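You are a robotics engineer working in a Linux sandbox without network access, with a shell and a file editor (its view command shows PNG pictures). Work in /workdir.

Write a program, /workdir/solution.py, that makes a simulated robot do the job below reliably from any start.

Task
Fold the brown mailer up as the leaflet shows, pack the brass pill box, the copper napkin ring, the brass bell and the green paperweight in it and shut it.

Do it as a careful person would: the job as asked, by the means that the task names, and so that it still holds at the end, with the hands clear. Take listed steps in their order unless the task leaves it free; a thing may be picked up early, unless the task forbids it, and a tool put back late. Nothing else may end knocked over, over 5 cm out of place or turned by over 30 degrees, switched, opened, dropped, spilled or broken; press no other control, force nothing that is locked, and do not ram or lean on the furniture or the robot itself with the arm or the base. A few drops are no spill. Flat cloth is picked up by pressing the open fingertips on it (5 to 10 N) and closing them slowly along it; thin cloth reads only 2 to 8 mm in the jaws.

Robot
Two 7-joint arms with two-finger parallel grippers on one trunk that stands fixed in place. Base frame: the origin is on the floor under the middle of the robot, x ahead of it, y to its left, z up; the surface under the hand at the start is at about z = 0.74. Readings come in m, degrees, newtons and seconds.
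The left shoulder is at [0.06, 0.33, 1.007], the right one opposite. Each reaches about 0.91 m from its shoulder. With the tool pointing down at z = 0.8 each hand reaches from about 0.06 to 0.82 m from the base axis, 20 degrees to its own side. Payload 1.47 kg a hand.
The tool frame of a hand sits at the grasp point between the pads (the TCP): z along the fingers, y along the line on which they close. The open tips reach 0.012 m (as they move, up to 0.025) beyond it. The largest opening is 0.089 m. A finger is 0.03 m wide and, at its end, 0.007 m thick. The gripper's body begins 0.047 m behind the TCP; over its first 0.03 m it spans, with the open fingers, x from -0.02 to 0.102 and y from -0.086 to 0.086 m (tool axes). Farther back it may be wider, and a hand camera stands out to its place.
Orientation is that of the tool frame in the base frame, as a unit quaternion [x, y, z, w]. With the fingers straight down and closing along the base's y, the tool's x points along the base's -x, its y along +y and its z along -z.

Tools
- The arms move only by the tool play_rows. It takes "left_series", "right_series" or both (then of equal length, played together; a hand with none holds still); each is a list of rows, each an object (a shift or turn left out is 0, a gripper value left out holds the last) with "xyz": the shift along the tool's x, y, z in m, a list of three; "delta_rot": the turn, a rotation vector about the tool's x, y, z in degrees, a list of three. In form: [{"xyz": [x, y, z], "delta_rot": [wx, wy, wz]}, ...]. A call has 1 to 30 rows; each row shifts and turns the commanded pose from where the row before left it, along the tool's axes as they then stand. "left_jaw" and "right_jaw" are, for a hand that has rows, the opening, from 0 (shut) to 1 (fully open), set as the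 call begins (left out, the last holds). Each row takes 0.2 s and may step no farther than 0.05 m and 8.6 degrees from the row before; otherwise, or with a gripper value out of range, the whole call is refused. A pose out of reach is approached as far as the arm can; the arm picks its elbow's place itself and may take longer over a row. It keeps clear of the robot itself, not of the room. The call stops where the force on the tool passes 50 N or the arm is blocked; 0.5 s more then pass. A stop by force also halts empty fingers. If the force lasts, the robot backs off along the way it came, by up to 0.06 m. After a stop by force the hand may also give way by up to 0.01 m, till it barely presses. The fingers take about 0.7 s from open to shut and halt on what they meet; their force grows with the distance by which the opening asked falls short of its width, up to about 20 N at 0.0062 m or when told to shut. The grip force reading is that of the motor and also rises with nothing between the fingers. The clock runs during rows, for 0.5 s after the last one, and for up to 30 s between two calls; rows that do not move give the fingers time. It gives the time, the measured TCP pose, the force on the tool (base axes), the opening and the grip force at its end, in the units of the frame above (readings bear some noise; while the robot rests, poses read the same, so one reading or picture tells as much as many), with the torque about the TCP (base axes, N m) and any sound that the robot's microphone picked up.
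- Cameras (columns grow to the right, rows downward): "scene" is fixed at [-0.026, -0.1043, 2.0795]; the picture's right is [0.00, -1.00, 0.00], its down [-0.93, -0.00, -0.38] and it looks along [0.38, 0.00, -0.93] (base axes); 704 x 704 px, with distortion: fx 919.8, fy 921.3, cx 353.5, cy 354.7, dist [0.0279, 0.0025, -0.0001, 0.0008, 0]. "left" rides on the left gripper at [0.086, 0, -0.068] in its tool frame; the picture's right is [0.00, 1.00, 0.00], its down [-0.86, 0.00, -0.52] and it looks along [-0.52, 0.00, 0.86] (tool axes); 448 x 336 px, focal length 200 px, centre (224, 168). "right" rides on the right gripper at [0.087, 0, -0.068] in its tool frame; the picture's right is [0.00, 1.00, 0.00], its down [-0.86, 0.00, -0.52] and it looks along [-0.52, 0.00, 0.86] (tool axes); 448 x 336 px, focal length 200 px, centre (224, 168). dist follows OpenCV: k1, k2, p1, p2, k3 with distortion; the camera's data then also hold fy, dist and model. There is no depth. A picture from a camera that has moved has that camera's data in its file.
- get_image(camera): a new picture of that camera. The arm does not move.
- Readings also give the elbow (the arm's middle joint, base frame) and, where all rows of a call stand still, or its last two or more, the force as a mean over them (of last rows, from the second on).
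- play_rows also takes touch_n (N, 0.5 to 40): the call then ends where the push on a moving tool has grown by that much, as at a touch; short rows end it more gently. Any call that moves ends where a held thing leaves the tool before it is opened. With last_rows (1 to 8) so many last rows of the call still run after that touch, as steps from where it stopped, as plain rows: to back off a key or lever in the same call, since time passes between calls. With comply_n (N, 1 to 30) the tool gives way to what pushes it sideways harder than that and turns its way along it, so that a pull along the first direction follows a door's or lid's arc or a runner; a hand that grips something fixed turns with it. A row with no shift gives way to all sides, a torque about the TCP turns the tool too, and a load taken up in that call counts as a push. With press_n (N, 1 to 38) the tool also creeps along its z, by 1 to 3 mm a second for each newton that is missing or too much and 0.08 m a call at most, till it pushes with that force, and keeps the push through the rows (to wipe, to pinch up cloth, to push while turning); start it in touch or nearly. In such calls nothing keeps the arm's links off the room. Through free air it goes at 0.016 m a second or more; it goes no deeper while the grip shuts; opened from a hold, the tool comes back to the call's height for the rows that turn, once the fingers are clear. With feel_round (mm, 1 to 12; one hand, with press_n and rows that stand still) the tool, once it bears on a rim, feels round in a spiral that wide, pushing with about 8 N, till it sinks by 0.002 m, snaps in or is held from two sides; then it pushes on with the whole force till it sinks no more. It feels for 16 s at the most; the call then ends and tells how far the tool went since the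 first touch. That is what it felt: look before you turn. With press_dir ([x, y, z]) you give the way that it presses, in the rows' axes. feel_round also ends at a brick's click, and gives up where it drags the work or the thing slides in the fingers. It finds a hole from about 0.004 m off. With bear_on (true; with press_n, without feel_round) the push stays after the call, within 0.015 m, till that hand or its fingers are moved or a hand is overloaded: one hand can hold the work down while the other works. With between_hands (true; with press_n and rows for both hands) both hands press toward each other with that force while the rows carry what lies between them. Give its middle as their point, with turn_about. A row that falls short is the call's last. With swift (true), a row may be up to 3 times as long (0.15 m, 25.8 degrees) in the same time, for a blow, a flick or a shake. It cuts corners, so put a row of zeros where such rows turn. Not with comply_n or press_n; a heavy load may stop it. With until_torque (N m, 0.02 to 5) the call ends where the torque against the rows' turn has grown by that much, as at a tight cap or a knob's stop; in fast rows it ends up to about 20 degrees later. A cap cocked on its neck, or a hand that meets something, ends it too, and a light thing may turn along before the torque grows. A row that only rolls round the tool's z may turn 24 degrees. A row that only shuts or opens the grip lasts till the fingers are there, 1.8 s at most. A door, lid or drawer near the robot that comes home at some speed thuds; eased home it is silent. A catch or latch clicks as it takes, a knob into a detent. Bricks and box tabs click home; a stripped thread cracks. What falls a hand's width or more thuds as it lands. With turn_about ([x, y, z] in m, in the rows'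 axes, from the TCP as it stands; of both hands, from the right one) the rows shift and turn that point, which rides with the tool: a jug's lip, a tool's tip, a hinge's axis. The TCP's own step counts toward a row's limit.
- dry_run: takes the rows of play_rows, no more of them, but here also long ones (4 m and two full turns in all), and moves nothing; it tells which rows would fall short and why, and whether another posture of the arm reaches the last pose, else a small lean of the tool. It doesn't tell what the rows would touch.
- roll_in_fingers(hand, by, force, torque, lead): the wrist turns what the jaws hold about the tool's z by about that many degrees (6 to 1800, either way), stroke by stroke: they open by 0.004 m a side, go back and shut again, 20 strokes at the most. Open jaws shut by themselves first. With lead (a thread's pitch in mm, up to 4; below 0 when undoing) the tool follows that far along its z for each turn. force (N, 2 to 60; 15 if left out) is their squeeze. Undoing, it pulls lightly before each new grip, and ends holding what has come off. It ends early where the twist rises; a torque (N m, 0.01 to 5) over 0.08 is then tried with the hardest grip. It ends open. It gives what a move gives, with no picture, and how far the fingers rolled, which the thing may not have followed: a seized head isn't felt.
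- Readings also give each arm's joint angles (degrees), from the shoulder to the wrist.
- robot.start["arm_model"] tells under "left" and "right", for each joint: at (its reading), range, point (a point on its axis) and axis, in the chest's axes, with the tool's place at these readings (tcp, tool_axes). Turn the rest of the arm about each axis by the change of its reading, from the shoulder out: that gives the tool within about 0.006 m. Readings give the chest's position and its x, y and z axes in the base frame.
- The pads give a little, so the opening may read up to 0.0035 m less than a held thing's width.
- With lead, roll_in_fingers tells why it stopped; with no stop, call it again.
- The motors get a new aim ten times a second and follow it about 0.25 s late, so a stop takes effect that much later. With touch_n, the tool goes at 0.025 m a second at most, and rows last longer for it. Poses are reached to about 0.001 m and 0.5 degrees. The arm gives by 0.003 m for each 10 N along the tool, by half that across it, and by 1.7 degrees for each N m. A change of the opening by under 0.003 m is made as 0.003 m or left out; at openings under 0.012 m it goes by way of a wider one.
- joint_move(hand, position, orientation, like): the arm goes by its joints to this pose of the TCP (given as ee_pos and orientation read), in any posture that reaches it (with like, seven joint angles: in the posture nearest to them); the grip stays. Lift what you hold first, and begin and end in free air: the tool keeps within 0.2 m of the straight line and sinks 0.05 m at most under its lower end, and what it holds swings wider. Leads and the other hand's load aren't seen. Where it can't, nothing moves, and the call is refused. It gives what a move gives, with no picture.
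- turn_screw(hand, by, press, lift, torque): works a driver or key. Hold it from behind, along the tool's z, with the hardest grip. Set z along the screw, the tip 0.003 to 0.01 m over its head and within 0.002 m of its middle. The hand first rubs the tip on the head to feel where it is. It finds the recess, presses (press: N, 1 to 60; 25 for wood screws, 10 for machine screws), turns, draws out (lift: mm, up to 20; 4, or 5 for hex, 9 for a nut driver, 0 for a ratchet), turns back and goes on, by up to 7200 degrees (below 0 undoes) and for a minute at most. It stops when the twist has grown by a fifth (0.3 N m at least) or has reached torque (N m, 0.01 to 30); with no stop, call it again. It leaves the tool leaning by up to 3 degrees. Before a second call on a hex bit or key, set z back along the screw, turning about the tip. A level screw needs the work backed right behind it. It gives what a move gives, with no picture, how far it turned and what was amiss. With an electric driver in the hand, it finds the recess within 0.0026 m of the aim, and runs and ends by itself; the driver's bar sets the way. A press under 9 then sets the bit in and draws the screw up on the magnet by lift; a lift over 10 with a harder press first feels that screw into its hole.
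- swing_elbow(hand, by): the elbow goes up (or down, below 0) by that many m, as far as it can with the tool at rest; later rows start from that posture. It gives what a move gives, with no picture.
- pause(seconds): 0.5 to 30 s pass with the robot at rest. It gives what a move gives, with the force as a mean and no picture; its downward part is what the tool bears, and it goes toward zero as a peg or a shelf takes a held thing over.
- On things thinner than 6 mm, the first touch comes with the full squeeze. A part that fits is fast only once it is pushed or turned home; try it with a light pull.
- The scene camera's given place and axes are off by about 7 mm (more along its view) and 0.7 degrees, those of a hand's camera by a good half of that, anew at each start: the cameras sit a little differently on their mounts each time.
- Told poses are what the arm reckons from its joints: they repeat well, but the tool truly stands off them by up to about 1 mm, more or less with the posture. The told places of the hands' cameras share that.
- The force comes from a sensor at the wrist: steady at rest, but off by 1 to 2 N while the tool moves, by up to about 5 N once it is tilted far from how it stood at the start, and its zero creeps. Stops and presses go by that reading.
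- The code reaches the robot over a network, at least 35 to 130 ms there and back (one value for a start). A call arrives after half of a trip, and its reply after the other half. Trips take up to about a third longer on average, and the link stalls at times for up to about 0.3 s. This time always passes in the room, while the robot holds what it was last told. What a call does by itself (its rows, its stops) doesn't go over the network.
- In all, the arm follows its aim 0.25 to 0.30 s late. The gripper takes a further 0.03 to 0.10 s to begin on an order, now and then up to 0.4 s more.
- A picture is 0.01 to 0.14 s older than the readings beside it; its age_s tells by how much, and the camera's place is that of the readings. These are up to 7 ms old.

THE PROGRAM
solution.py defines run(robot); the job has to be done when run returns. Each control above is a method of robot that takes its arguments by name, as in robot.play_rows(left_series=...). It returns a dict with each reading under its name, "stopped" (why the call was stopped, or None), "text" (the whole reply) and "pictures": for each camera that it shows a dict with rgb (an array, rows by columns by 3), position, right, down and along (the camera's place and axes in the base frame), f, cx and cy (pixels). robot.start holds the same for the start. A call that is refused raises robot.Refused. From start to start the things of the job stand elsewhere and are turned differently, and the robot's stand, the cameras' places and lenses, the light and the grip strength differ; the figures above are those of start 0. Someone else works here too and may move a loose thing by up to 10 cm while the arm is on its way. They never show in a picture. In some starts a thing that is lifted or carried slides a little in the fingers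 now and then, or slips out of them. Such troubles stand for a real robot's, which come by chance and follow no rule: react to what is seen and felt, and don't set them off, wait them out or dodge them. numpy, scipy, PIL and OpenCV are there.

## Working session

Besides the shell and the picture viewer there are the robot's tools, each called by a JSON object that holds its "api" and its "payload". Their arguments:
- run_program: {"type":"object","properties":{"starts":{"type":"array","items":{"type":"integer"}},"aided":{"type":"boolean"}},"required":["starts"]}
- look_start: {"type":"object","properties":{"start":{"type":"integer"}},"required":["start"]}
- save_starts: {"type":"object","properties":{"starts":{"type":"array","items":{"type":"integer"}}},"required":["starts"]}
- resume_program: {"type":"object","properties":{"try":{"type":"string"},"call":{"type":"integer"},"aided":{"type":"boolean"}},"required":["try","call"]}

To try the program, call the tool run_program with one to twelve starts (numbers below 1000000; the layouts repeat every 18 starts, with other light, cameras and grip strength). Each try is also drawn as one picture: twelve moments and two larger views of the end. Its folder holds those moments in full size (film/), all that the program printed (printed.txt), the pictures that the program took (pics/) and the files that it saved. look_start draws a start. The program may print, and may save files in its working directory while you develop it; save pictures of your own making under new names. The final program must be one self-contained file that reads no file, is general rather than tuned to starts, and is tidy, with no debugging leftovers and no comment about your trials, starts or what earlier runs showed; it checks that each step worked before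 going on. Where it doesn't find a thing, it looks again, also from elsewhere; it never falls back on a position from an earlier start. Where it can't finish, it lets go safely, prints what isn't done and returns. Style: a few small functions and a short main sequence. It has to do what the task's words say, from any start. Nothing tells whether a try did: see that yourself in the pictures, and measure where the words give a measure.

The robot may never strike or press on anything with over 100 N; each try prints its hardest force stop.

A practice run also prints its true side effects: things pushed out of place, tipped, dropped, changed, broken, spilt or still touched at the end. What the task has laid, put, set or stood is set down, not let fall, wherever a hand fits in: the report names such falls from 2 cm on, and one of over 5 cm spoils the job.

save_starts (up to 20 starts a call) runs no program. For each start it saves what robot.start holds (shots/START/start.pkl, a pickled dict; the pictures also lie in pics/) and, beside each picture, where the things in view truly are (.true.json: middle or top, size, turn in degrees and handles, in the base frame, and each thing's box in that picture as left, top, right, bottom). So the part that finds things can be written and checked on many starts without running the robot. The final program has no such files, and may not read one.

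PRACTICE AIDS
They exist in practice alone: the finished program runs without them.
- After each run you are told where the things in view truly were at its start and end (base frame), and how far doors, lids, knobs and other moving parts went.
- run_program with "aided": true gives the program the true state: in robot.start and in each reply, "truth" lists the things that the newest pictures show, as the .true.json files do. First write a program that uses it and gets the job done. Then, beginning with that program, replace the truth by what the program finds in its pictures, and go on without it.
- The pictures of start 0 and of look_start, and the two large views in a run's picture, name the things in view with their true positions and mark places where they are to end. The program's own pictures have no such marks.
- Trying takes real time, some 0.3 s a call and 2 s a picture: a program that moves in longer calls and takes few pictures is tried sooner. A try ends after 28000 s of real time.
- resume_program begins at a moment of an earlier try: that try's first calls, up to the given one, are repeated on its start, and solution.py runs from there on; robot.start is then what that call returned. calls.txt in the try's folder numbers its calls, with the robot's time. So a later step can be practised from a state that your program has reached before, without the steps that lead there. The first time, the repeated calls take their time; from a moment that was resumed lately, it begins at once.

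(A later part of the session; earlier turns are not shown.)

{"api": "run_program", "payload": {"starts": [2,8,10,11,12,13,14], "aided": true}}

```text
start 2: the program ran to its end; ended at 1199 s after 830 calls; force stops 0; side effects: brass bell was let fall 3 cm into its place; picture: runs/088_start2/film.png
truly, at the start (base frame, m): brown mailer middle [0.549, 0.028, 0.741], turned -124.0 degrees; brass pill box middle [0.446, 0.253, 0.751], turned -11.0 degrees; brown mailer inside top [0.552, 0.025, 0.743], turned -124.0 degrees; copper napkin ring middle [0.533, 0.357, 0.753], turned -166.0 degrees; brass bell middle [0.539, -0.308, 0.756], turned -121.0 degrees; green paperweight middle [0.603, -0.199, 0.749], turned 170.0 degrees; brown mailer right inner wall middle [0.446, -0.128, 0.741], turned to 0.0 degrees (shut 90.0, open 0.0); brown mailer left front ear middle [0.541, 0.172, 0.741], turned to -0.0 degrees (shut 90.0, open 0.0); brown mailer right wall top middle [0.463, -0.101, 0.741], turned to 0.0 degrees (shut 90.0, open 0.0); brown mailer left inner wall middle [0.652, 0.183, 0.741], turned to 0.0 degrees (shut 90.0, open 0.0); brown mailer right outer wall middle [0.481, -0.075, 0.741], turned to -0.0 degrees (shut 90.0, open 0.0); brown mailer left wall top middle [0.635, 0.157, 0.741], turned to 0.0 degrees (shut 90.0, open 0.0); brown mailer right back ear middle [0.557, -0.117, 0.741], turned to 0.0 degrees (shut 90.0, open 0.0); brown mailer left outer wall middle [0.617, 0.13, 0.741], turned to -0.0 degrees (shut 90.0, open 0.0); brown mailer right front ear middle [0.413, -0.021, 0.741], turned to -0.0 degrees (shut 90.0, open 0.0); brown mailer right lid wing middle [0.638, -0.156, 0.741], turned to 0.0 degrees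 (shut 90.0, open 0.0)
truly, at the end (base frame, m): brown mailer middle [0.58, -0.18, 0.741], turned -108.0 degrees; brass pill box middle [0.587, 0.001, 0.762], turned -30.0 degrees; brown mailer inside top [0.584, -0.182, 0.743], turned -108.0 degrees; copper napkin ring middle [0.611, -0.072, 0.762], turned 158.0 degrees; brass bell middle [0.558, -0.199, 0.759], turned -87.0 degrees; green paperweight middle [0.597, -0.217, 0.752], turned 161.0 degrees; brown mailer tuck flap middle [0.576, -0.179, 0.924], turned to -1.9 degrees (shut 90.0, open 0.0); brown mailer right lid wing middle [0.579, -0.289, 0.852], turned to -0.9 degrees (shut 90.0, open 0.0); brown mailer lid middle [0.612, -0.191, 0.851], turned to 28.2 degrees (shut 90.0, open 0.0); brown mailer right wall top middle [0.552, -0.266, 0.799], turned to 94.7 degrees (shut 90.0, open 0.0); brown mailer front wall middle [0.523, -0.162, 0.77], turned to 89.4 degrees (shut 90.0, open 0.0); brown mailer right outer wall middle [0.551, -0.269, 0.771], turned to 89.5 degrees (shut 90.0, open 0.0); brown mailer right inner wall middle [0.553, -0.262, 0.77], turned to 84.5 degrees (shut 90.0, open 0.0); brown mailer left lid wing middle [0.644, -0.093, 0.852], turned to -3.5 degrees (shut 90.0, open 0.0); brown mailer left wall top middle [0.608, -0.095, 0.799], turned to 93.1 degrees (shut 90.0, open 0.0); brown mailer back wall middle [0.636, -0.199, 0.771], turned to 89.0 degrees (shut 90.0, open 0.0)
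truly, parts that move: brown mailer right inner wall turns from 90 (shut) to 0 (open) degrees: 0 at the start, -1.2 to 105.4 on the way, 84.5 at the end; brown mailer left front ear turns from 90 (shut) to 0 (open) degrees: -0 at the start, -0 to 160.7 on the way, 89.5 at the end; brown mailer right wall top turns from 90 (shut) to 0 (open) degrees: 0 at the start, -1.6 to 99.3 on the way, 94.7 at the end; brown mailer left inner wall turns from 90 (shut) to 0 (open) degrees: 0 at the start, 0 to 109.3 on the way, 86.1 at the end; brown mailer right outer wall turns from 90 (shut) to 0 (open) degrees: -0 at the start, -3.6 to 90.4 on the way, 89.5 at the end; brown mailer left wall top turns from 90 (shut) to 0 (open) degrees: 0 at the start, 0 to 99.3 on the way, 93.1 at the end; brown mailer right back ear turns from 90 (shut) to 0 (open) degrees: 0 at the start, 0 to 152.9 on the way, 89.5 at the end; brown mailer left outer wall turns from 90 (shut) to 0 (open) degrees: -0 at the start, -0.7 to 90.4 on the way, 89.5 at the end
raise_side: not folded far enough: right wall
raise_side: a ware slipped out of the fingers
pack_one: a ware slipped out of the fingers
pack_one: a ware slipped out of the fingers
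pack_one: a ware could not be picked up
TROUBLE in 15 pack ware 4 of 4 : the mailer is not to be made out

start 8: the program ran to its end; ended at 833 s after 533 calls; force stops 0; side effects: none; picture: runs/088_start8/film.png
truly, at the start (base frame, m): brown mailer middle [0.369, 0.006, 0.741], turned -97.0 degrees; brass pill box middle [0.313, 0.256, 0.751], turned -72.0 degrees; brown mailer inside top [0.373, 0.006, 0.743], turned -97.0 degrees; copper napkin ring middle [0.544, 0.254, 0.753], turned 61.0 degrees; brass bell middle [0.313, -0.269, 0.756], turned -142.0 degrees; green paperweight middle [0.522, -0.256, 0.749], turned 108.0 degrees; brown mailer left back ear middle [0.47, 0.11, 0.741], turned to 0.0 degrees (shut 90.0, open 0.0); brown mailer left inner wall middle [0.393, 0.191, 0.741], turned to 0.0 degrees (shut 90.0, open 0.0); brown mailer left wall top middle [0.389, 0.16, 0.741], turned to 0.0 degrees (shut 90.0, open 0.0); brown mailer left outer wall middle [0.385, 0.128, 0.741], turned to -0.0 degrees (shut 90.0, open 0.0); brown mailer left lid wing middle [0.557, 0.086, 0.741], turned to 0.0 degrees (shut 90.0, open 0.0); brown mailer left front ear middle [0.298, 0.132, 0.741], turned to -0.0 degrees (shut 90.0, open 0.0); brown mailer back wall middle [0.457, -0.005, 0.741], turned to -0.0 degrees (shut 90.0, open 0.0); brown mailer right inner wall middle [0.346, -0.179, 0.741], turned to 0.0 degrees (shut 90.0, open 0.0); brown mailer right back ear middle [0.441, -0.12, 0.741], turned to 0.0 degrees (shut 90.0, open 0.0); brown mailer right wall top middle [0.35, -0.148, 0.741], turned to 0.0 degrees (shut 90.0, open 0.0)
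truly, at the end (base frame, m): brown mailer left wall top middle [0.532, 0.096, 0.799], turned to 91.0 degrees (shut 90.0, open 0.0); brown mailer right wall top middle [0.524, -0.085, 0.8], turned to 87.5 degrees (shut 90.0, open 0.0); brown mailer left lid wing middle [0.531, 0.087, 0.777], turned to 90.9 degrees (shut 90.0, open 0.0); brown mailer left outer wall middle [0.532, 0.099, 0.771], turned to 89.5 degrees (shut 90.0, open 0.0); brown mailer left inner wall middle [0.532, 0.092, 0.771], turned to 88.3 degrees (shut 90.0, open 0.0); brown mailer right lid wing middle [0.524, -0.077, 0.777], turned to 88.9 degrees (shut 90.0, open 0.0); brown mailer right outer wall middle [0.524, -0.088, 0.771], turned to 89.5 degrees (shut 90.0, open 0.0); brown mailer right inner wall middle [0.524, -0.081, 0.771], turned to 91.8 degrees (shut 90.0, open 0.0); brown mailer lid middle [0.528, 0.005, 0.798], turned to 90.2 degrees (shut 90.0, open 0.0); brown mailer tuck flap middle [0.471, 0.008, 0.771], turned to 89.4 degrees (shut 90.0, open 0.0); brown mailer front wall middle [0.468, 0.008, 0.77], turned to 89.2 degrees (shut 90.0, open 0.0); brown mailer back wall middle [0.586, 0.003, 0.771], turned to 91.2 degrees (shut 90.0, open 0.0); leaflet middle [0.793, -0.455, 0.873], turned -85.0 degrees
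truly, parts that move: brown mailer left back ear turns from 90 (shut) to 0 (open) degrees: 0 at the start, 0 to 154.1 on the way, 89.6 at the end; brown mailer left inner wall turns from 90 (shut) to 0 (open) degrees: 0 at the start, 0 to 109 on the way, 88.3 at the end; brown mailer left wall top turns from 90 (shut) to 0 (open) degrees: 0 at the start, 0 to 99.4 on the way, 91 at the end; brown mailer left outer wall turns from 90 (shut) to 0 (open) degrees: -0 at the start, -0 to 90.4 on the way, 89.5 at the end; brown mailer left lid wing turns from 90 (shut) to 0 (open) degrees: 0 at the start, -3.9 to 172 on the way, 90.9 at the end; brown mailer left front ear turns from 90 (shut) to 0 (open) degrees: -0 at the start, -0.2 to 158.9 on the way, 89.5 at the end; brown mailer back wall turns from 90 (shut) to 0 (open) degrees: -0 at the start, -0.2 to 92.2 on the way, 91.2 at the end; brown mailer right inner wall turns from 90 (shut) to 0 (open) degrees: 0 at the start, 0 to 110.2 on the way, 91.8 at the end
ok up to 19 t 833.0

start 10: the program ran to its end; ended at 907 s after 608 calls; force stops 0; side effects: none; picture: runs/088_start10/film.png
truly, at the start (base frame, m): brown mailer middle [0.426, 0.106, 0.741], turned -113.0 degrees; brass pill box middle [0.597, 0.401, 0.751], turned -68.0 degrees; brown mailer inside top [0.429, 0.105, 0.743], turned -113.0 degrees; copper napkin ring middle [0.428, 0.376, 0.753], turned 23.0 degrees; brass bell middle [0.408, -0.28, 0.756], turned 13.0 degrees; green paperweight middle [0.606, -0.184, 0.749], turned -15.0 degrees; brown mailer right back ear middle [0.461, -0.034, 0.741], turned to 0.0 degrees (shut 90.0, open 0.0); brown mailer right lid wing middle [0.548, -0.057, 0.741], turned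 to 0.0 degrees (shut 90.0, open 0.0); brown mailer right wall top middle [0.366, -0.037, 0.741], turned to 0.0 degrees (shut 90.0, open 0.0); brown mailer right inner wall middle [0.354, -0.066, 0.741], turned to 0.0 degrees (shut 90.0, open 0.0); brown mailer right outer wall middle [0.379, -0.007, 0.741], turned to -0.0 degrees (shut 90.0, open 0.0); brown mailer back wall middle [0.507, 0.072, 0.741], turned to -0.0 degrees (shut 90.0, open 0.0); brown mailer lid middle [0.587, 0.039, 0.741], turned to -0.0 degrees (shut 90.0, open 0.0); brown mailer right front ear middle [0.301, 0.032, 0.741], turned to -0.0 degrees (shut 90.0, open 0.0); brown mailer left front ear middle [0.39, 0.246, 0.741], turned to -0.0 degrees (shut 90.0, open 0.0); brown mailer tuck flap middle [0.663, 0.008, 0.741], turned to -0.0 degrees (shut 90.0, open 0.0)
truly, at the end (base frame, m): brown mailer left wall top middle [0.501, 0.088, 0.8], turned to 89.6 degrees (shut 90.0, open 0.0); brown mailer right wall top middle [0.51, -0.092, 0.8], turned to 89.1 degrees (shut 90.0, open 0.0); brown mailer left lid wing middle [0.501, 0.08, 0.778], turned to 90.3 degrees (shut 90.0, open 0.0); brown mailer right lid wing middle [0.508, -0.084, 0.778], turned to 89.2 degrees (shut 90.0, open 0.0); brown mailer left outer wall middle [0.501, 0.092, 0.771], turned to 89.5 degrees (shut 90.0, open 0.0); brown mailer right outer wall middle [0.51, -0.095, 0.771], turned to 89.5 degrees (shut 90.0, open 0.0); brown mailer left inner wall middle [0.501, 0.084, 0.771], turned to 89.7 degrees (shut 90.0, open 0.0); brown mailer right inner wall middle [0.509, -0.088, 0.771], turned to 90.2 degrees (shut 90.0, open 0.0); brown mailer lid middle [0.506, -0.002, 0.799], turned to 88.8 degrees (shut 90.0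, open 0.0); brown mailer tuck flap middle [0.449, -0.005, 0.774], turned to 90.8 degrees (shut 90.0, open 0.0); brown mailer front wall middle [0.446, -0.005, 0.77], turned to 89.2 degrees (shut 90.0, open 0.0); brown mailer back wall middle [0.564, 0.001, 0.771], turned to 91.2 degrees (shut 90.0, open 0.0); leaflet middle [0.852, -0.231, 0.873], turned -86.0 degrees
truly, parts that move: brown mailer right back ear turns from 90 (shut) to 0 (open) degrees: 0 at the start, 0 to 153.8 on the way, 89.5 at the end; brown mailer right lid wing turns from 90 (shut) to 0 (open) degrees: 0 at the start, -10.8 to 172 on the way, 89.2 at the end; brown mailer right wall top turns from 90 (shut) to 0 (open) degrees: 0 at the start, -1.2 to 94.2 on the way, 89.1 at the end; brown mailer right inner wall turns from 90 (shut) to 0 (open) degrees: 0 at the start, -0.1 to 109.6 on the way, 90.2 at the end; brown mailer right outer wall turns from 90 (shut) to 0 (open) degrees: -0 at the start, -0 to 90.4 on the way, 89.5 at the end; brown mailer back wall turns from 90 (shut) to 0 (open) degrees: -0 at the start, -0 to 92.1 on the way, 91.2 at the end; brown mailer lid turns from 90 (shut) to 0 (open) degrees: -0 at the start, -3.8 to 88.8 on the way, 88.8 at the end; brown mailer right front ear turns from 90 (shut) to 0 (open) degrees: -0 at the start, -0 to 158.1 on the way, 89.6 at the end
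clear_space: a ware is not where it was
clear_space: a ware slipped out of the fingers
ok up to 19 t 906.6

start 11: the program ran to its end; ended at 812 s after 546 calls; force stops 0; side effects: none; picture: runs/088_start11/film.png
truly, at the start (base frame, m): brown mailer middle [0.367, 0.01, 0.741], turned -90.0 degrees; brass pill box middle [0.605, 0.221, 0.751], turned 147.0 degrees; brown mailer inside top [0.371, 0.01, 0.743], turned -90.0 degrees; copper napkin ring middle [0.496, 0.245, 0.753], turned -14.0 degrees; brass bell middle [0.344, -0.344, 0.756], turned 35.0 degrees; green paperweight middle [0.459, -0.334, 0.749], turned -57.0 degrees; brown mailer left back ear middle [0.453, 0.127, 0.741], turned to 0.0 degrees (shut 90.0, open 0.0); brown mailer left wall top middle [0.366, 0.165, 0.741], turned to 0.0 degrees (shut 90.0, open 0.0); brown mailer left outer wall middle [0.366, 0.132, 0.741], turned to -0.0 degrees (shut 90.0, open 0.0); brown mailer left inner wall middle [0.366, 0.197, 0.741], turned to 0.0 degrees (shut 90.0, open 0.0); brown mailer right inner wall middle [0.368, -0.177, 0.741], turned to 0.0 degrees (shut 90.0, open 0.0); brown mailer right wall top middle [0.368, -0.145, 0.741], turned to 0.0 degrees (shut 90.0, open 0.0); brown mailer left lid wing middle [0.542, 0.114, 0.741], turned to 0.0 degrees (shut 90.0, open 0.0); brown mailer right outer wall middle [0.368, -0.113, 0.741], turned to -0.0 degrees (shut 90.0, open 0.0); brown mailer right back ear middle [0.455, -0.106, 0.741], turned to 0.0 degrees (shut 90.0, open 0.0); brown mailer back wall middle [0.455, 0.011, 0.741], turned to -0.0 degrees (shut 90.0, open 0.0)
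truly, at the end (base frame, m): brown mailer left wall top middle [0.505, 0.088, 0.8], turned to 88.7 degrees (shut 90.0, open 0.0); brown mailer right wall top middle [0.509, -0.092, 0.8], turned to 88.9 degrees (shut 90.0, open 0.0); brown mailer left lid wing middle [0.504, 0.08, 0.778], turned to 88.9 degrees (shut 90.0, open 0.0); brown mailer right lid wing middle [0.508, -0.084, 0.778], turned to 90.4 degrees (shut 90.0, open 0.0); brown mailer left outer wall middle [0.505, 0.092, 0.771], turned to 89.5 degrees (shut 90.0, open 0.0); brown mailer right outer wall middle [0.509, -0.095, 0.771], turned to 89.5 degrees (shut 90.0, open 0.0); brown mailer left inner wall middle [0.505, 0.084, 0.771], turned to 90.6 degrees (shut 90.0, open 0.0); brown mailer right inner wall middle [0.509, -0.088, 0.771], turned to 90.3 degrees (shut 90.0, open 0.0); brown mailer lid middle [0.507, -0.002, 0.799], turned to 89.0 degrees (shut 90.0, open 0.0); brown mailer tuck flap middle [0.451, -0.003, 0.773], turned to 90.5 degrees (shut 90.0, open 0.0); brown mailer front wall middle [0.448, -0.003, 0.77], turned to 89.1 degrees (shut 90.0, open 0.0); brown mailer back wall middle [0.565, -0.001, 0.771], turned to 91.2 degrees (shut 90.0, open 0.0); leaflet middle [0.708, -0.344, 0.873], turned -92.0 degrees
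truly, parts that move: brown mailer left back ear turns from 90 (shut) to 0 (open) degrees: 0 at the start, 0 to 153.2 on the way, 89.5 at the end; brown mailer left wall top turns from 90 (shut) to 0 (open) degrees: 0 at the start, 0 to 99.6 on the way, 88.7 at the end; brown mailer left outer wall turns from 90 (shut) to 0 (open) degrees: -0 at the start, -0 to 90.4 on the way, 89.5 at the end; brown mailer left inner wall turns from 90 (shut) to 0 (open) degrees: 0 at the start, 0 to 108.6 on the way, 90.6 at the end; brown mailer right inner wall turns from 90 (shut) to 0 (open) degrees: 0 at the start, 0 to 109.6 on the way, 90.3 at the end; brown mailer right wall top turns from 90 (shut) to 0 (open) degrees: 0 at the start, -0.8 to 96.5 on the way, 88.9 at the end; brown mailer left lid wing turns from 90 (shut) to 0 (open) degrees: 0 at the start, -4.1 to 172 on the way, 88.9 at the end; brown mailer right outer wall turns from 90 (shut) to 0 (open) degrees: -0 at the start, -0 to 90.5 on the way, 89.5 at the end
crease_tuck: not folded far enough: tuck
ok up to 19 t 811.9

start 12: the program ran to its end; ended at 712 s after 559 calls; force stops 0; side effects: none; picture: runs/088_start12/film.png
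truly, at the start (base frame, m): brown mailer middle [0.393, 0.042, 0.741], turned -88.0 degrees; brass pill box middle [0.379, 0.42, 0.751], turned -175.0 degrees; brown mailer inside top [0.397, 0.042, 0.743], turned -88.0 degrees; copper napkin ring middle [0.649, 0.324, 0.753], turned 129.0 degrees; brass bell middle [0.555, -0.237, 0.756], turned 83.0 degrees; green paperweight middle [0.606, -0.178, 0.749], turned -178.0 degrees; brown mailer left inner wall middle [0.385, 0.229, 0.741], turned to 0.0 degrees (shut 90.0, open 0.0); brown mailer left wall top middle [0.386, 0.197, 0.741], turned to 0.0 degrees (shut 90.0, open 0.0); brown mailer left back ear middle [0.475, 0.162, 0.741], turned to 0.0 degrees (shut 90.0, open 0.0); brown mailer left outer wall middle [0.388, 0.165, 0.741], turned to -0.0 degrees (shut 90.0, open 0.0); brown mailer left lid wing middle [0.564, 0.153, 0.741], turned to 0.0 degrees (shut 90.0, open 0.0); brown mailer right back ear middle [0.484, -0.07, 0.741], turned to 0.0 degrees (shut 90.0, open 0.0); brown mailer right lid wing middle [0.572, -0.054, 0.741], turned to 0.0 degrees (shut 90.0, open 0.0); brown mailer left front ear middle [0.301, 0.155, 0.741], turned to -0.0 degrees (shut 90.0, open 0.0); brown mailer right outer wall middle [0.398, -0.08, 0.741], turned to -0.0 degrees (shut 90.0, open 0.0); brown mailer right wall top middle [0.399, -0.113, 0.741], turned to 0.0 degrees (shut 90.0, open 0.0)
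truly, at the end (base frame, m): brown mailer middle [0.501, 0.074, 0.742], turned -92.0 degrees; brass pill box middle [0.379, 0.42, 0.751], turned -175.0 degrees; brown mailer inside top [0.505, 0.074, 0.743], turned -92.0 degrees; copper napkin ring middle [0.666, 0.363, 0.753], turned 132.0 degrees; brass bell middle [0.557, -0.352, 0.756], turned 70.0 degrees; green paperweight middle [0.658, -0.351, 0.749], turned 165.0 degrees; brown mailer left front ear middle [0.456, 0.17, 0.778], turned to 79.3 degrees (shut 90.0, open 0.0); brown mailer right inner wall middle [0.497, -0.084, 0.784], turned to 65.4 degrees (shut 90.0, open 0.0); brown mailer left lid wing middle [0.626, 0.173, 0.838], turned to 16.3 degrees (shut 90.0, open 0.0); brown mailer left back ear middle [0.563, 0.169, 0.779], turned to 75.3 degrees (shut 90.0, open 0.0); brown mailer front wall middle [0.429, 0.076, 0.767], turned to 64.1 degrees (shut 90.0, open 0.0); brown mailer left outer wall middle [0.504, 0.197, 0.742], turned to -0.0 degrees (shut 90.0, open 0.0); brown mailer left wall top middle [0.505, 0.229, 0.742], turned to -0.0 degrees (shut 90.0, open 0.0); brown mailer left inner wall middle [0.506, 0.261, 0.742], turned to 0.0 degrees (shut 90.0, open 0.0); brown mailer right wall top middle [0.497, -0.079, 0.754], turned to 8.6 degrees (shut 90.0, open 0.0); brown mailer right front ear middle [0.448, -0.026, 0.777], turned to 62.2 degrees (shut 90.0, open 0.0)
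truly, parts that move: brown mailer left inner wall turns from 90 (shut) to 0 (open) degrees: 0 at the start, 0 to 0.1 on the way, 0 at the end; brown mailer left wall top turns from 90 (shut) to 0 (open) degrees: 0 at the start, 0 to 0.2 on the way, -0 at the end; brown mailer left back ear turns from 90 (shut) to 0 (open) degrees: 0 at the start, 0 to 150.1 on the way, 75.3 at the end; brown mailer left outer wall turns from 90 (shut) to 0 (open) degrees: -0 at the start, -0 to 1 on the way, -0 at the end; brown mailer left lid wing turns from 90 (shut) to 0 (open) degrees: 0 at the start, 0 to 61.1 on the way, 16.3 at the end; brown mailer right back ear turns from 90 (shut) to 0 (open) degrees: 0 at the start, 0 to 150.4 on the way, 74.4 at the end; brown mailer right lid wing turns from 90 (shut) to 0 (open) degrees: 0 at the start, 0 to 1.4 on the way, 1.4 at the end; brown mailer left front ear turns from 90 (shut) to 0 (open) degrees: -0 at the start, -0 to 157.9 on the way, 79.3 at the end
lock_side: the tabs do not click
lock_side: the tabs do not click
lock_side: the tabs do not click
lock_side: the tabs do not click
TROUBLE in 8 lock the right wall : the tabs do not click

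start 13: the program ran to its end; ended at 789 s after 519 calls; force stops 0; side effects: none; picture: runs/088_start13/film.png
truly, at the start (base frame, m): brown mailer middle [0.403, -0.017, 0.741], turned -119.0 degrees; brass pill box middle [0.521, 0.235, 0.751], turned -162.0 degrees; brown mailer inside top [0.406, -0.019, 0.743], turned -119.0 degrees; copper napkin ring middle [0.413, 0.354, 0.753], turned 110.0 degrees; brass bell middle [0.654, -0.274, 0.756], turned 95.0 degrees; green paperweight middle [0.463, -0.282, 0.749], turned 143.0 degrees; brown mailer right outer wall middle [0.342, -0.124, 0.741], turned to -0.0 degrees (shut 90.0, open 0.0); brown mailer right wall top middle [0.327, -0.152, 0.741], turned to 0.0 degrees (shut 90.0, open 0.0); brown mailer right back ear middle [0.421, -0.16, 0.741], turned to 0.0 degrees (shut 90.0, open 0.0); brown mailer left wall top middle [0.478, 0.118, 0.741], turned to 0.0 degrees (shut 90.0, open 0.0); brown mailer left front ear middle [0.384, 0.127, 0.741], turned to -0.0 degrees (shut 90.0, open 0.0); brown mailer left inner wall middle [0.494, 0.146, 0.741], turned to 0.0 degrees (shut 90.0, open 0.0); brown mailer left outer wall middle [0.463, 0.09, 0.741], turned to -0.0 degrees (shut 90.0, open 0.0); brown mailer right inner wall middle [0.311, -0.179, 0.741], turned to 0.0 degrees (shut 90.0, open 0.0); brown mailer right front ear middle [0.27, -0.075, 0.741], turned to -0.0 degrees (shut 90.0, open 0.0); brown mailer back wall middle [0.479, -0.06, 0.741], turned to -0.0 degrees (shut 90.0, open 0.0)
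truly, at the end (base frame, m): brown mailer right wall top middle [0.517, -0.087, 0.8], turned to 87.7 degrees (shut 90.0, open 0.0); brown mailer left wall top middle [0.529, 0.093, 0.799], turned to 92.0 degrees (shut 90.0, open 0.0); brown mailer left lid wing middle [0.527, 0.085, 0.778], turned to 88.9 degrees (shut 90.0, open 0.0); brown mailer right lid wing middle [0.517, -0.079, 0.778], turned to 88.9 degrees (shut 90.0, open 0.0); brown mailer right outer wall middle [0.517, -0.09, 0.771], turned to 89.5 degrees (shut 90.0, open 0.0); brown mailer left outer wall middle [0.529, 0.096, 0.771], turned to 89.5 degrees (shut 90.0, open 0.0); brown mailer right inner wall middle [0.518, -0.083, 0.771], turned to 91.6 degrees (shut 90.0, open 0.0); brown mailer left inner wall middle [0.528, 0.089, 0.771], turned to 87.3 degrees (shut 90.0, open 0.0); brown mailer lid middle [0.523, 0.003, 0.799], turned to 89.3 degrees (shut 90.0, open 0.0); brown mailer tuck flap middle [0.467, 0.006, 0.773], turned to 90.3 degrees (shut 90.0, open 0.0); brown mailer front wall middle [0.464, 0.007, 0.77], turned to 89.1 degrees (shut 90.0, open 0.0); brown mailer back wall middle [0.581, -0.001, 0.771], turned to 91.3 degrees (shut 90.0, open 0.0); leaflet middle [0.851, -0.246, 0.873], turned -89.0 degrees
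truly, parts that move: brown mailer right outer wall turns from 90 (shut) to 0 (open) degrees: -0 at the start, -2.1 to 90.4 on the way, 89.5 at the end; brown mailer right wall top turns from 90 (shut) to 0 (open) degrees: 0 at the start, -0.2 to 88.2 on the way, 87.7 at the end; brown mailer right back ear turns from 90 (shut) to 0 (open) degrees: 0 at the start, 0 to 152.4 on the way, 89.5 at the end; brown mailer left wall top turns from 90 (shut) to 0 (open) degrees: 0 at the start, 0 to 99.4 on the way, 92 at the end; brown mailer left front ear turns from 90 (shut) to 0 (open) degrees: -0 at the start, -0 to 158.6 on the way, 89.5 at the end; brown mailer left inner wall turns from 90 (shut) to 0 (open) degrees: 0 at the start, 0 to 107.8 on the way, 87.3 at the end; brown mailer left outer wall turns from 90 (shut) to 0 (open) degrees: -0 at the start, -1.2 to 90.4 on the way, 89.5 at the end; brown mailer right inner wall turns from 90 (shut) to 0 (open) degrees: 0 at the start, 0 to 110.6 on the way, 91.6 at the end
ok up to 19 t 788.5

start 14: the program ran to its end; ended at 744 s after 499 calls; force stops 0; side effects: none; picture: runs/088_start14/film.png
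truly, at the start (base frame, m): brown mailer middle [0.409, -0.005, 0.741], turned -90.0 degrees; brass pill box middle [0.638, 0.195, 0.751], turned 88.0 degrees; brown mailer inside top [0.413, -0.005, 0.743], turned -90.0 degrees; copper napkin ring middle [0.369, 0.322, 0.753], turned -49.0 degrees; brass bell middle [0.583, -0.387, 0.756], turned -3.0 degrees; green paperweight middle [0.589, -0.281, 0.749], turned -90.0 degrees; brown mailer left wall top middle [0.408, 0.15, 0.741], turned to 0.0 degrees (shut 90.0, open 0.0); brown mailer left inner wall middle [0.408, 0.182, 0.741], turned to 0.0 degrees (shut 90.0, open 0.0); brown mailer left outer wall middle [0.409, 0.117, 0.741], turned to -0.0 degrees (shut 90.0, open 0.0); brown mailer left back ear middle [0.495, 0.112, 0.741], turned to 0.0 degrees (shut 90.0, open 0.0); brown mailer left front ear middle [0.322, 0.11, 0.741], turned to -0.0 degrees (shut 90.0, open 0.0); brown mailer left lid wing middle [0.584, 0.1, 0.741], turned to 0.0 degrees (shut 90.0, open 0.0); brown mailer back wall middle [0.498, -0.004, 0.741], turned to -0.0 degrees (shut 90.0, open 0.0); brown mailer right wall top middle [0.411, -0.16, 0.741], turned to 0.0 degrees (shut 90.0, open 0.0); brown mailer right inner wall middle [0.411, -0.192, 0.741], turned to 0.0 degrees (shut 90.0, open 0.0); brown mailer right outer wall middle [0.41, -0.128, 0.741], turned to -0.0 degrees (shut 90.0, open 0.0)
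truly, at the end (base frame, m): brown mailer middle [0.522, 0.005, 0.741], turned -91.0 degrees; brown mailer left wall top middle [0.524, 0.095, 0.8], turned to 90.4 degrees (shut 90.0, open 0.0); brown mailer right wall top middle [0.521, -0.085, 0.8], turned to 87.9 degrees (shut 90.0, open 0.0); brown mailer left lid wing middle [0.523, 0.087, 0.778], turned to 88.9 degrees (shut 90.0, open 0.0); brown mailer left outer wall middle [0.524, 0.098, 0.771], turned to 89.5 degrees (shut 90.0, open 0.0); brown mailer left inner wall middle [0.524, 0.091, 0.771], turned to 88.9 degrees (shut 90.0, open 0.0); brown mailer right lid wing middle [0.52, -0.077, 0.778], turned to 90.6 degrees (shut 90.0, open 0.0); brown mailer right outer wall middle [0.521, -0.089, 0.771], turned to 89.5 degrees (shut 90.0, open 0.0); brown mailer right inner wall middle [0.521, -0.082, 0.771], turned to 91.4 degrees (shut 90.0, open 0.0); brown mailer lid middle [0.523, 0.005, 0.8], turned to 88.6 degrees (shut 90.0, open 0.0); brown mailer tuck flap middle [0.466, 0.006, 0.774], turned to 91.0 degrees (shut 90.0, open 0.0); brown mailer front wall middle [0.463, 0.006, 0.77], turned to 89.1 degrees (shut 90.0, open 0.0); brown mailer back wall middle [0.581, 0.004, 0.771], turned to 91.2 degrees (shut 90.0, open 0.0); leaflet middle [0.812, -0.331, 0.873], turned -97.0 degrees
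truly, parts that move: brown mailer left wall top turns from 90 (shut) to 0 (open) degrees: 0 at the start, 0 to 99.4 on the way, 90.4 at the end; brown mailer left inner wall turns from 90 (shut) to 0 (open) degrees: 0 at the start, 0 to 103.1 on the way, 88.9 at the end; brown mailer left outer wall turns from 90 (shut) to 0 (open) degrees: -0 at the start, -0.8 to 90.4 on the way, 89.5 at the end; brown mailer left back ear turns from 90 (shut) to 0 (open) degrees: 0 at the start, 0 to 153.6 on the way, 89.5 at the end; brown mailer left front ear turns from 90 (shut) to 0 (open) degrees: -0 at the start, -0 to 158.8 on the way, 89.5 at the end; brown mailer left lid wing turns from 90 (shut) to 0 (open) degrees: 0 at the start, -3.9 to 172 on the way, 88.9 at the end; brown mailer back wall turns from 90 (shut) to 0 (open) degrees: -0 at the start, -0 to 91.3 on the way, 91.2 at the end; brown mailer right wall top turns from 90 (shut) to 0 (open) degrees: 0 at the start, -0.1 to 88.8 on the way, 87.9 at the end
ok up to 19 t 743.5
```

```bash
cd /workdir; sed -i 's/|left the|MOVED/|MOVED/' dev/T; dev/T 088
```

```text
##### 088_start10
1:  MOVED copper napkin ring [428. 376. 753.] -> [383. 335. 753.] tilt 0 t 83.3 85.2
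1:  TROUBLE a ware is not where it was
1:  TROUBLE a ware slipped out of the fingers
drags 2
  SEE [504.9  -1.3 740. ] -87.1 err [-0.7 -0. ] -0.1 tilt 0 q855/855 fw=90/89 bw=92/91 l=90/89 tf=90/91 llw=92/90 low=89/90 lwt=90/90 liw=90/90 rlw=92/89 row=90/90 rwt=91/89 riw=90/90
##### 088_start11
18:  TROUBLE the tuck flap is not between the fingers
drags 1
  SEE [507.3  -2.3 740. ] -88.8 err [0.4 0.3] 0.2 tilt 0 q808/810 fw=90/89 bw=92/91 l=90/89 tf=90/90 llw=92/89 low=90/90 lwt=90/89 liw=90/91 rlw=92/90 row=90/90 rwt=90/89 riw=90/90
##### 088_start12
8:  MOVED brown mailer [499.   6. 741.] -> [497.  83. 742.] tilt 0 t 301.9 303.8
8:  TROUBLE the tabs do not click
8:  MOVED brown mailer [487.  77. 742.] -> [500.   3. 742.] tilt 0 t 416.6 419.0
8:  MOVED brown mailer [503.   3. 741.] -> [510.  64. 742.] tilt 0 t 437.8 443.4
8:  TROUBLE the tabs do not click
8:  MOVED brown mailer [497.  77. 742.] -> [501.   2. 742.] tilt 0 t 526.9 529.1
8:  MOVED brown mailer [503.   2. 741.] -> [516.  51. 742.] tilt 0 t 548.7 554.3
8:  TROUBLE the tabs do not click
8:  MOVED brown mailer [503.  75. 742.] -> [501.   2. 741.] tilt 0 t 637.3 639.5
8:  MOVED brown mailer [503.   2. 741.] -> [511.  53. 742.] tilt 0 t 658.5 664.1
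8:  TROUBLE the tabs do not click
8:TROUBLE the tabs do not click
drags 1
  SEE [500.9  74.5 740. ] -91.5 err [-0.5 -0.1] 0.5 tilt 0 q1381/1517 fw=64/64 bw=47/ l=14/12 llw=18/16 row=8/ rwt=29/9 riw=48/65
##### 088_start13
drags 2
  SEE [523.4   2.2 740. ] -93.6 err [0.7 0.5] 0.4 tilt 0 q794/794 fw=89/89 bw=92/91 l=90/89 tf=90/90 llw=92/89 low=90/90 lwt=90/92 liw=90/87 rlw=92/89 row=90/90 rwt=90/88 riw=90/92
##### 088_start14
13:  MOVED green paperweight [ 486. -352.  749.] -> [ 507. -309.  749.] tilt 0 t 476.7 478.6
drags 1
  SEE [522.2   4.7 740. ] -90.9 err [0.3 0.3] 0.1 tilt 0 q846/846 fw=90/89 bw=92/91 l=90/89 tf=90/91 llw=92/89 low=90/90 lwt=90/90 liw=90/89 rlw=92/91 row=90/90 rwt=90/88 riw=90/91
##### 088_start2
1:  MOVED green paperweight [ 603. -199.  749.] -> [ 560. -223.  749.] tilt 0 t 59.0 61.0
1:  MOVED green paperweight [ 553. -227.  749.] -> [ 518. -246.  749.] tilt 0 t 61.0 62.1
7:  TROUBLE a ware slipped out of the fingers
13:  TROUBLE a ware slipped out of the fingers
13:  TROUBLE a ware slipped out of the fingers
13:  MOVED brown mailer [517. -10. 741.] -> [546. -22. 741.] tilt 0 t 831.6 833.5
13:  MOVED green paperweight [544. -42. 752.] -> [568. -56. 752.] tilt 0 t 831.6 833.5
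13:  TROUBLE a ware could not be picked up
15:  MOVED copper napkin ring [607. -85. 813.] -> [611. -72. 762.] tilt 90 t 1084.5 1086.9
15:  TROUBLE the ware is not in the box
15:TROUBLE the mailer is not to be made out
drags 2
  SEE [ 579.6 -180.9  740. ] -108.2 err [ 1.  -0.1] -0.2 tilt 0 q519/972 cov0.246 fw=89/89 bw=89/89 l=0/28 tf=0/-2 llw=0/-4 low=90/ lwt=90/93 liw=90/86 row=90/90 rwt=90/95 riw=90/84
##### 088_start8
drags 2
  SEE [528.7   5.8 740. ] -92.6 err [-0.9  0.6] 0.4 tilt 0 q826/826 fw=89/89 bw=92/91 l=90/90 tf=90/89 llw=92/91 low=90/90 lwt=89/91 liw=90/88 rlw=92/89 row=90/90 rwt=90/88 riw=90/92
```

```bash
cd /workdir; dev/L 088_start12 7 | sed '/TROUBLE/,$d' | grep -v press_tabs | sed 's/J\[[^]]*\]//g' | cut -c1-180 | tail -21;  dev/L 088_start12 8 | grep "SEE\|PEEK" | sed -n '2,6p' | cut -c1-200; grep -h -A22 "^== 8" runs/088*/log.txt | grep PEEK | cut -c30-140
```

```text
  190 drop_front  L [36.5 -65.8 135.7] F[-0.1 0.4 1.1] op63.7/0    
  SEE [496.5  -0.3 740. ] -94.4 err [ 0.3 -0.5] -0.4 tilt 0 q1188/1291 fw=65/ bw=40/ l=9/ lfe=81/79 lbe=77/75 llw=24/ rfe=81/80 rbe=80/76 row=41/40
== 8 lock the right wall call 195 t 279.2
  196 lock_side jm R [248.7 0.8 112.2] F[0.5 0.1 0.7] op88.9/0    
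  197 clamp_ears  L [96.5 13. 79.6] F[-0.1 -0.1 0.4] op88.4/0    
  198 clamp_ears  L [97.2 13.9 64.6] F[0.3 -0.3 3.9] op89.2/1    
  199 clamp_ears  L [96.2 9.6 62.4] F[0.9 0.9 5.6] op76.7/2    
  200 clamp_ears  L [94. 4.8 58.6] F[0.8 0.7 5.8] op65.3/1    
  201 clamp_ears  L [88.9 3.1 54.8] F[-0.5 0.2 5.6] op53.3/0    
  202 clamp_ears  L [84. 3.8 51.2] F[-0.5 0.3 6.1] op43.2/0    
  203 clamp_ears  L [77. 3.7 48.1] F[0.2 0.1 6.6] op32.5/0    
  204 clamp_ears  L [71.6 3.8 44.5] F[-0. -0.1 8.2] op23.1/0    
  205 clamp_ears  L [70.7 5.1 43.1] F[-0.3 -0.9 13. ] op23.1/0    
  206 lock_side  L [70.6 5.1 41.4] F[-0.8 0.8 9.4] op23.7/0  | R [82. 0.3 67. ] F[1.6 -0.4 2.7] op40.8/0    
  207 lock_side  L [71. 5.5 41.9] F[-0.6 1.5 10.3] op23.7/0  | R [81.1 11.7 61.8] F[9.4 -2.7 34.7] op40.0/1    
  208 lock_side  L [72. 2.1 48.4] F[-0.7 1.2 2.5] op22.4/0  | R [83.2 6. 53.9] F[9.8 -3.2 25.1] op40.3/2    
  PEEK [496.5  -0.3 740. ] -94.4 err [ 6.4 -2. ] -1.4 tilt 0 fw=83 lfe=112 lbe=76 llw=22 rfe=87 rbe=81 row=75 rwt=9 riw=5
  MOVED brown mailer [499.   6. 741.] -> [497.  83. 742.] tilt 0 t 301.9 303.8
  212 lock_side  R [77.9 9.9 28.7] F[1.2 -0.5 2.3] op36.4/1    
  213 lock_side  R [81.6 24.7 25.9] F[-0.2 -0.2 1.7] op27.6/2    
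  214 lock_side  R [87.3 25. 24.9] F[-0.1 0.5 1. ] op19.2/3    
  PEEK [496.5  -0.3 740. ] -94.4 err [69.3 14.9] -6.4 tilt 0 fw=64 bw=49 l=19 lfe=79 lbe=75 rfe=80 rbe=59 riw=79
  SEE [485.2  75.7 740. ] -94.6 err [ 0.4 -0.8] 0.4 tilt 0 q1216/1411 fw=65/64 bw=47/ l=20/19 lfe=80/79 lbe=74/75 llw=22/22 rfe=86/ rbe=66/ row=13/ rwt=31/10 riw=35/45
  SEE [485.6  76.  740. ] -94.5 err [ 0.1 -0.4] 0.5 tilt 0 q1304/1451 fw=64/64 bw=48/48 l=20/19 lfe=77/79 lbe=72/75 llw=23/22 rfe=86/80 rbe=64/ row=11/ rwt=25/10 riw=31/45
  SEE [502.7   3.5 740. ] -90.4 err [-0.5 -0.3] -0.4 tilt 0 q1143/1254 fw=65/ bw=43/ l=18/ lfe=80/79 lbe=75/75 llw=23/22 rfe=86/80 rbe=67/60 row=12/14 rwt=23/10 riw=30/45
  PEEK [502.7   3.5 740. ] -90.4 err [62.5 -6.9] 0.6 tilt 0 fw=64 bw=50 l=16 lfe=80 lbe=76 rfe=67 rbe=64 row=15 rwt=11 riw=61
9.9 err [-0.5 -0.3] 0.1 tilt 0 fw=87 bw=83 lfe=106 lbe=102 llw=21 rfe=90 rbe=90 row=90 rwt=72 riw=53
0.0 err [ 0.1 -0.5] 0.0 tilt 0 fw=89 bw=85 lfe=105 lbe=97 llw=20 rfe=90 rbe=90 row=90 rwt=74 riw=52
4.4 err [ 6.4 -2. ] -1.4 tilt 0 fw=83 lfe=112 lbe=76 llw=22 rfe=87 rbe=81 row=75 rwt=9 riw=5
1.2 err [ 6.4 -3.2] -2.2 tilt 0 fw=84 lfe=111 lbe=107 llw=19 rfe=89 rbe=90 row=89 rwt=81 riw=12
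 err [ 6. -3.] -2.1 tilt 0 l=14 lfe=106 lbe=90 llw=18 rfe=89 rbe=90 row=89 rwt=81 riw=12
0.5 err [ 4.1 -1.8] -1.5 tilt 0 fw=91 l=2 lfe=100 lbe=78 llw=18 rfe=90 rbe=90 row=90 rwt=99 riw=25
0.1 err [ 4.9 -2.2] -2.1 tilt 0 lfe=112 lbe=106 llw=17 rfe=90 rbe=90 row=90 rwt=80 riw=13
```

```bash
cd /workdir; dev/L 088_start2 7 | sed '/^== 8/,$d' | grep -v "let_go\|drop_front" | sed 's/J\[[^]]*\]//g' | cut -c1-170 | head -34
```

```text
== 7 raise the right wall call 218 t 323.1
  219 raise_side jm R [237.7 0.5 122.1] F[0.3 -0.4 0.1] op88.8/0    
  220 grab_front jm L [38.6 -67. 142.2] F[0.4 -0.1 -0.9] op88.8/0    
  221 grab_front  L [36.6 -60.8 35.5] F[-0.3 0.2 -0.9] op64.1/0    
  222 grab_front  L [35.1 -59.8 33.9] F[-0.3 -0.3 3.2] op3.1/25    
  223 raise_side  L [34.8 -60.6 59.4] F[0.2 0.6 -0.9] op2.9/25    
  224 raise_side  R [187.5 0.3 19.5] F[1.6 -0.3 1.4] op43.9/1    
  225 raise_side  L [33.8 -60. 33.7] F[1.6 -2.5 9.1] op2.9/25  | R [181.1 -0.4 21.6] F[0. 0. 0.] op43.7/0    
  226 raise_side  L [33.7 -59.9 33.5] F[0.9 -2. 8. ] op2.9/25  | R [70. -0.1 81.3] F[0.3 0.1 0. ] op43.7/0    
  227 raise_side  L [33.7 -59.9 33.5] F[1.1 -2.4 8.2] op2.9/25  | R [205.8 0.3 122. ] F[0.2 -0. -0.2] op43.7/0    
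  SEE [503.3 -12.7 740. ] -90.4 err [ 0.7 -0.7] -0.4 tilt 0 q1344/1492 fw=65/ bw=46/ l=7/ lfe=85/81 lbe=82/77 llw=21/ rfe=80/79 rbe=79/77
  256 pick jm R [287.6 -51.2 232.1] F[0. -0.5 -0.2] op88.8/0    
  257 sight  R [277.3 88. 162.1] F[0.2 -0.6 0.4] op88.8/0    
  259 pick  R [237.2 28. 54.6] F[0.1 -0.4 0.2] op76.1/0    
  261 pick  R [237.4 28.4 14.8] F[0. 0. 0.1] op76.1/0    
  262 pick  R [237.3 28.4 15.1] F[-0.3 0.1 -0.1] op76.1/0    
  263 pick  R [238.2 29.7 8.1] F[0. -0.1 0.2] op40.3/17    
  264 pick  R [238.5 29.8 47.7] F[0.3 0.2 0.2] op34.8/0  stopped in row 1 (right hand): the held thing left the tool; the commanded   
  TROUBLE a ware slipped out of the fingers
  PEEK [503.3 -12.7 740. ] -90.4 err [ 1.7 -0.7] -0.4 tilt 0 fw=65 bw=47 l=6 lfe=81 rfe=79 rbe=77
  SEE [503.6 -11.8 740. ] -90.1 err [ 0.8 -0.4] -0.1 tilt 0 q1103/1512 fw=65/ bw=47/ lfe=83/81 lbe=81/77 llw=21/ rfe=79/79 rbe=79/77
  301 pick jm R [287.8 -53. 232.1] F[0.1 0. 0. ] op88.8/0    
  302 sight  R [277. 83.9 161.7] F[0.4 -0.1 0.4] op88.8/0    
  304 pick  R [236.9 27. 55. ] F[-0. 0.3 0.4] op75.6/0    
  306 pick  R [237.4 26.6 14.9] F[0.3 0. -0.2] op75.6/0    
  307 pick  R [237.4 26.4 14.9] F[0.5 0.4 0. ] op75.6/0    
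  308 pick  R [238.2 27.8 8.2] F[0.1 0.3 0. ] op40.8/16    
  309 pick  R [238.2 26.9 47.7] F[0.1 0.2 -0.8] op40.8/17    
  310 clear_space  R [340.8 -74.1 48.1] F[0.4 0. -1. ] op40.8/17    
  311 put  R [340.2 -73.1 33.3] F[-0.1 0.3 -0.4] op40.8/16    
  312 put  R [340.4 -73.3 7.6] F[0.3 -0.4 0.6] op40.8/16  stopped in row 1 (right hand): the force on the tool changed by as much as   
  313 put  R [340.3 -73.5 8.5] F[-0.2 -0.2 0.2] op48.0/0    
  314 put  R [340. -73.5 59.2] F[0.2 -0.3 0. ] op48.0/0    
  315 clear_space  R [340. -74.2 159. ] F[0.2 0. -0.2] op48.0/0    
```

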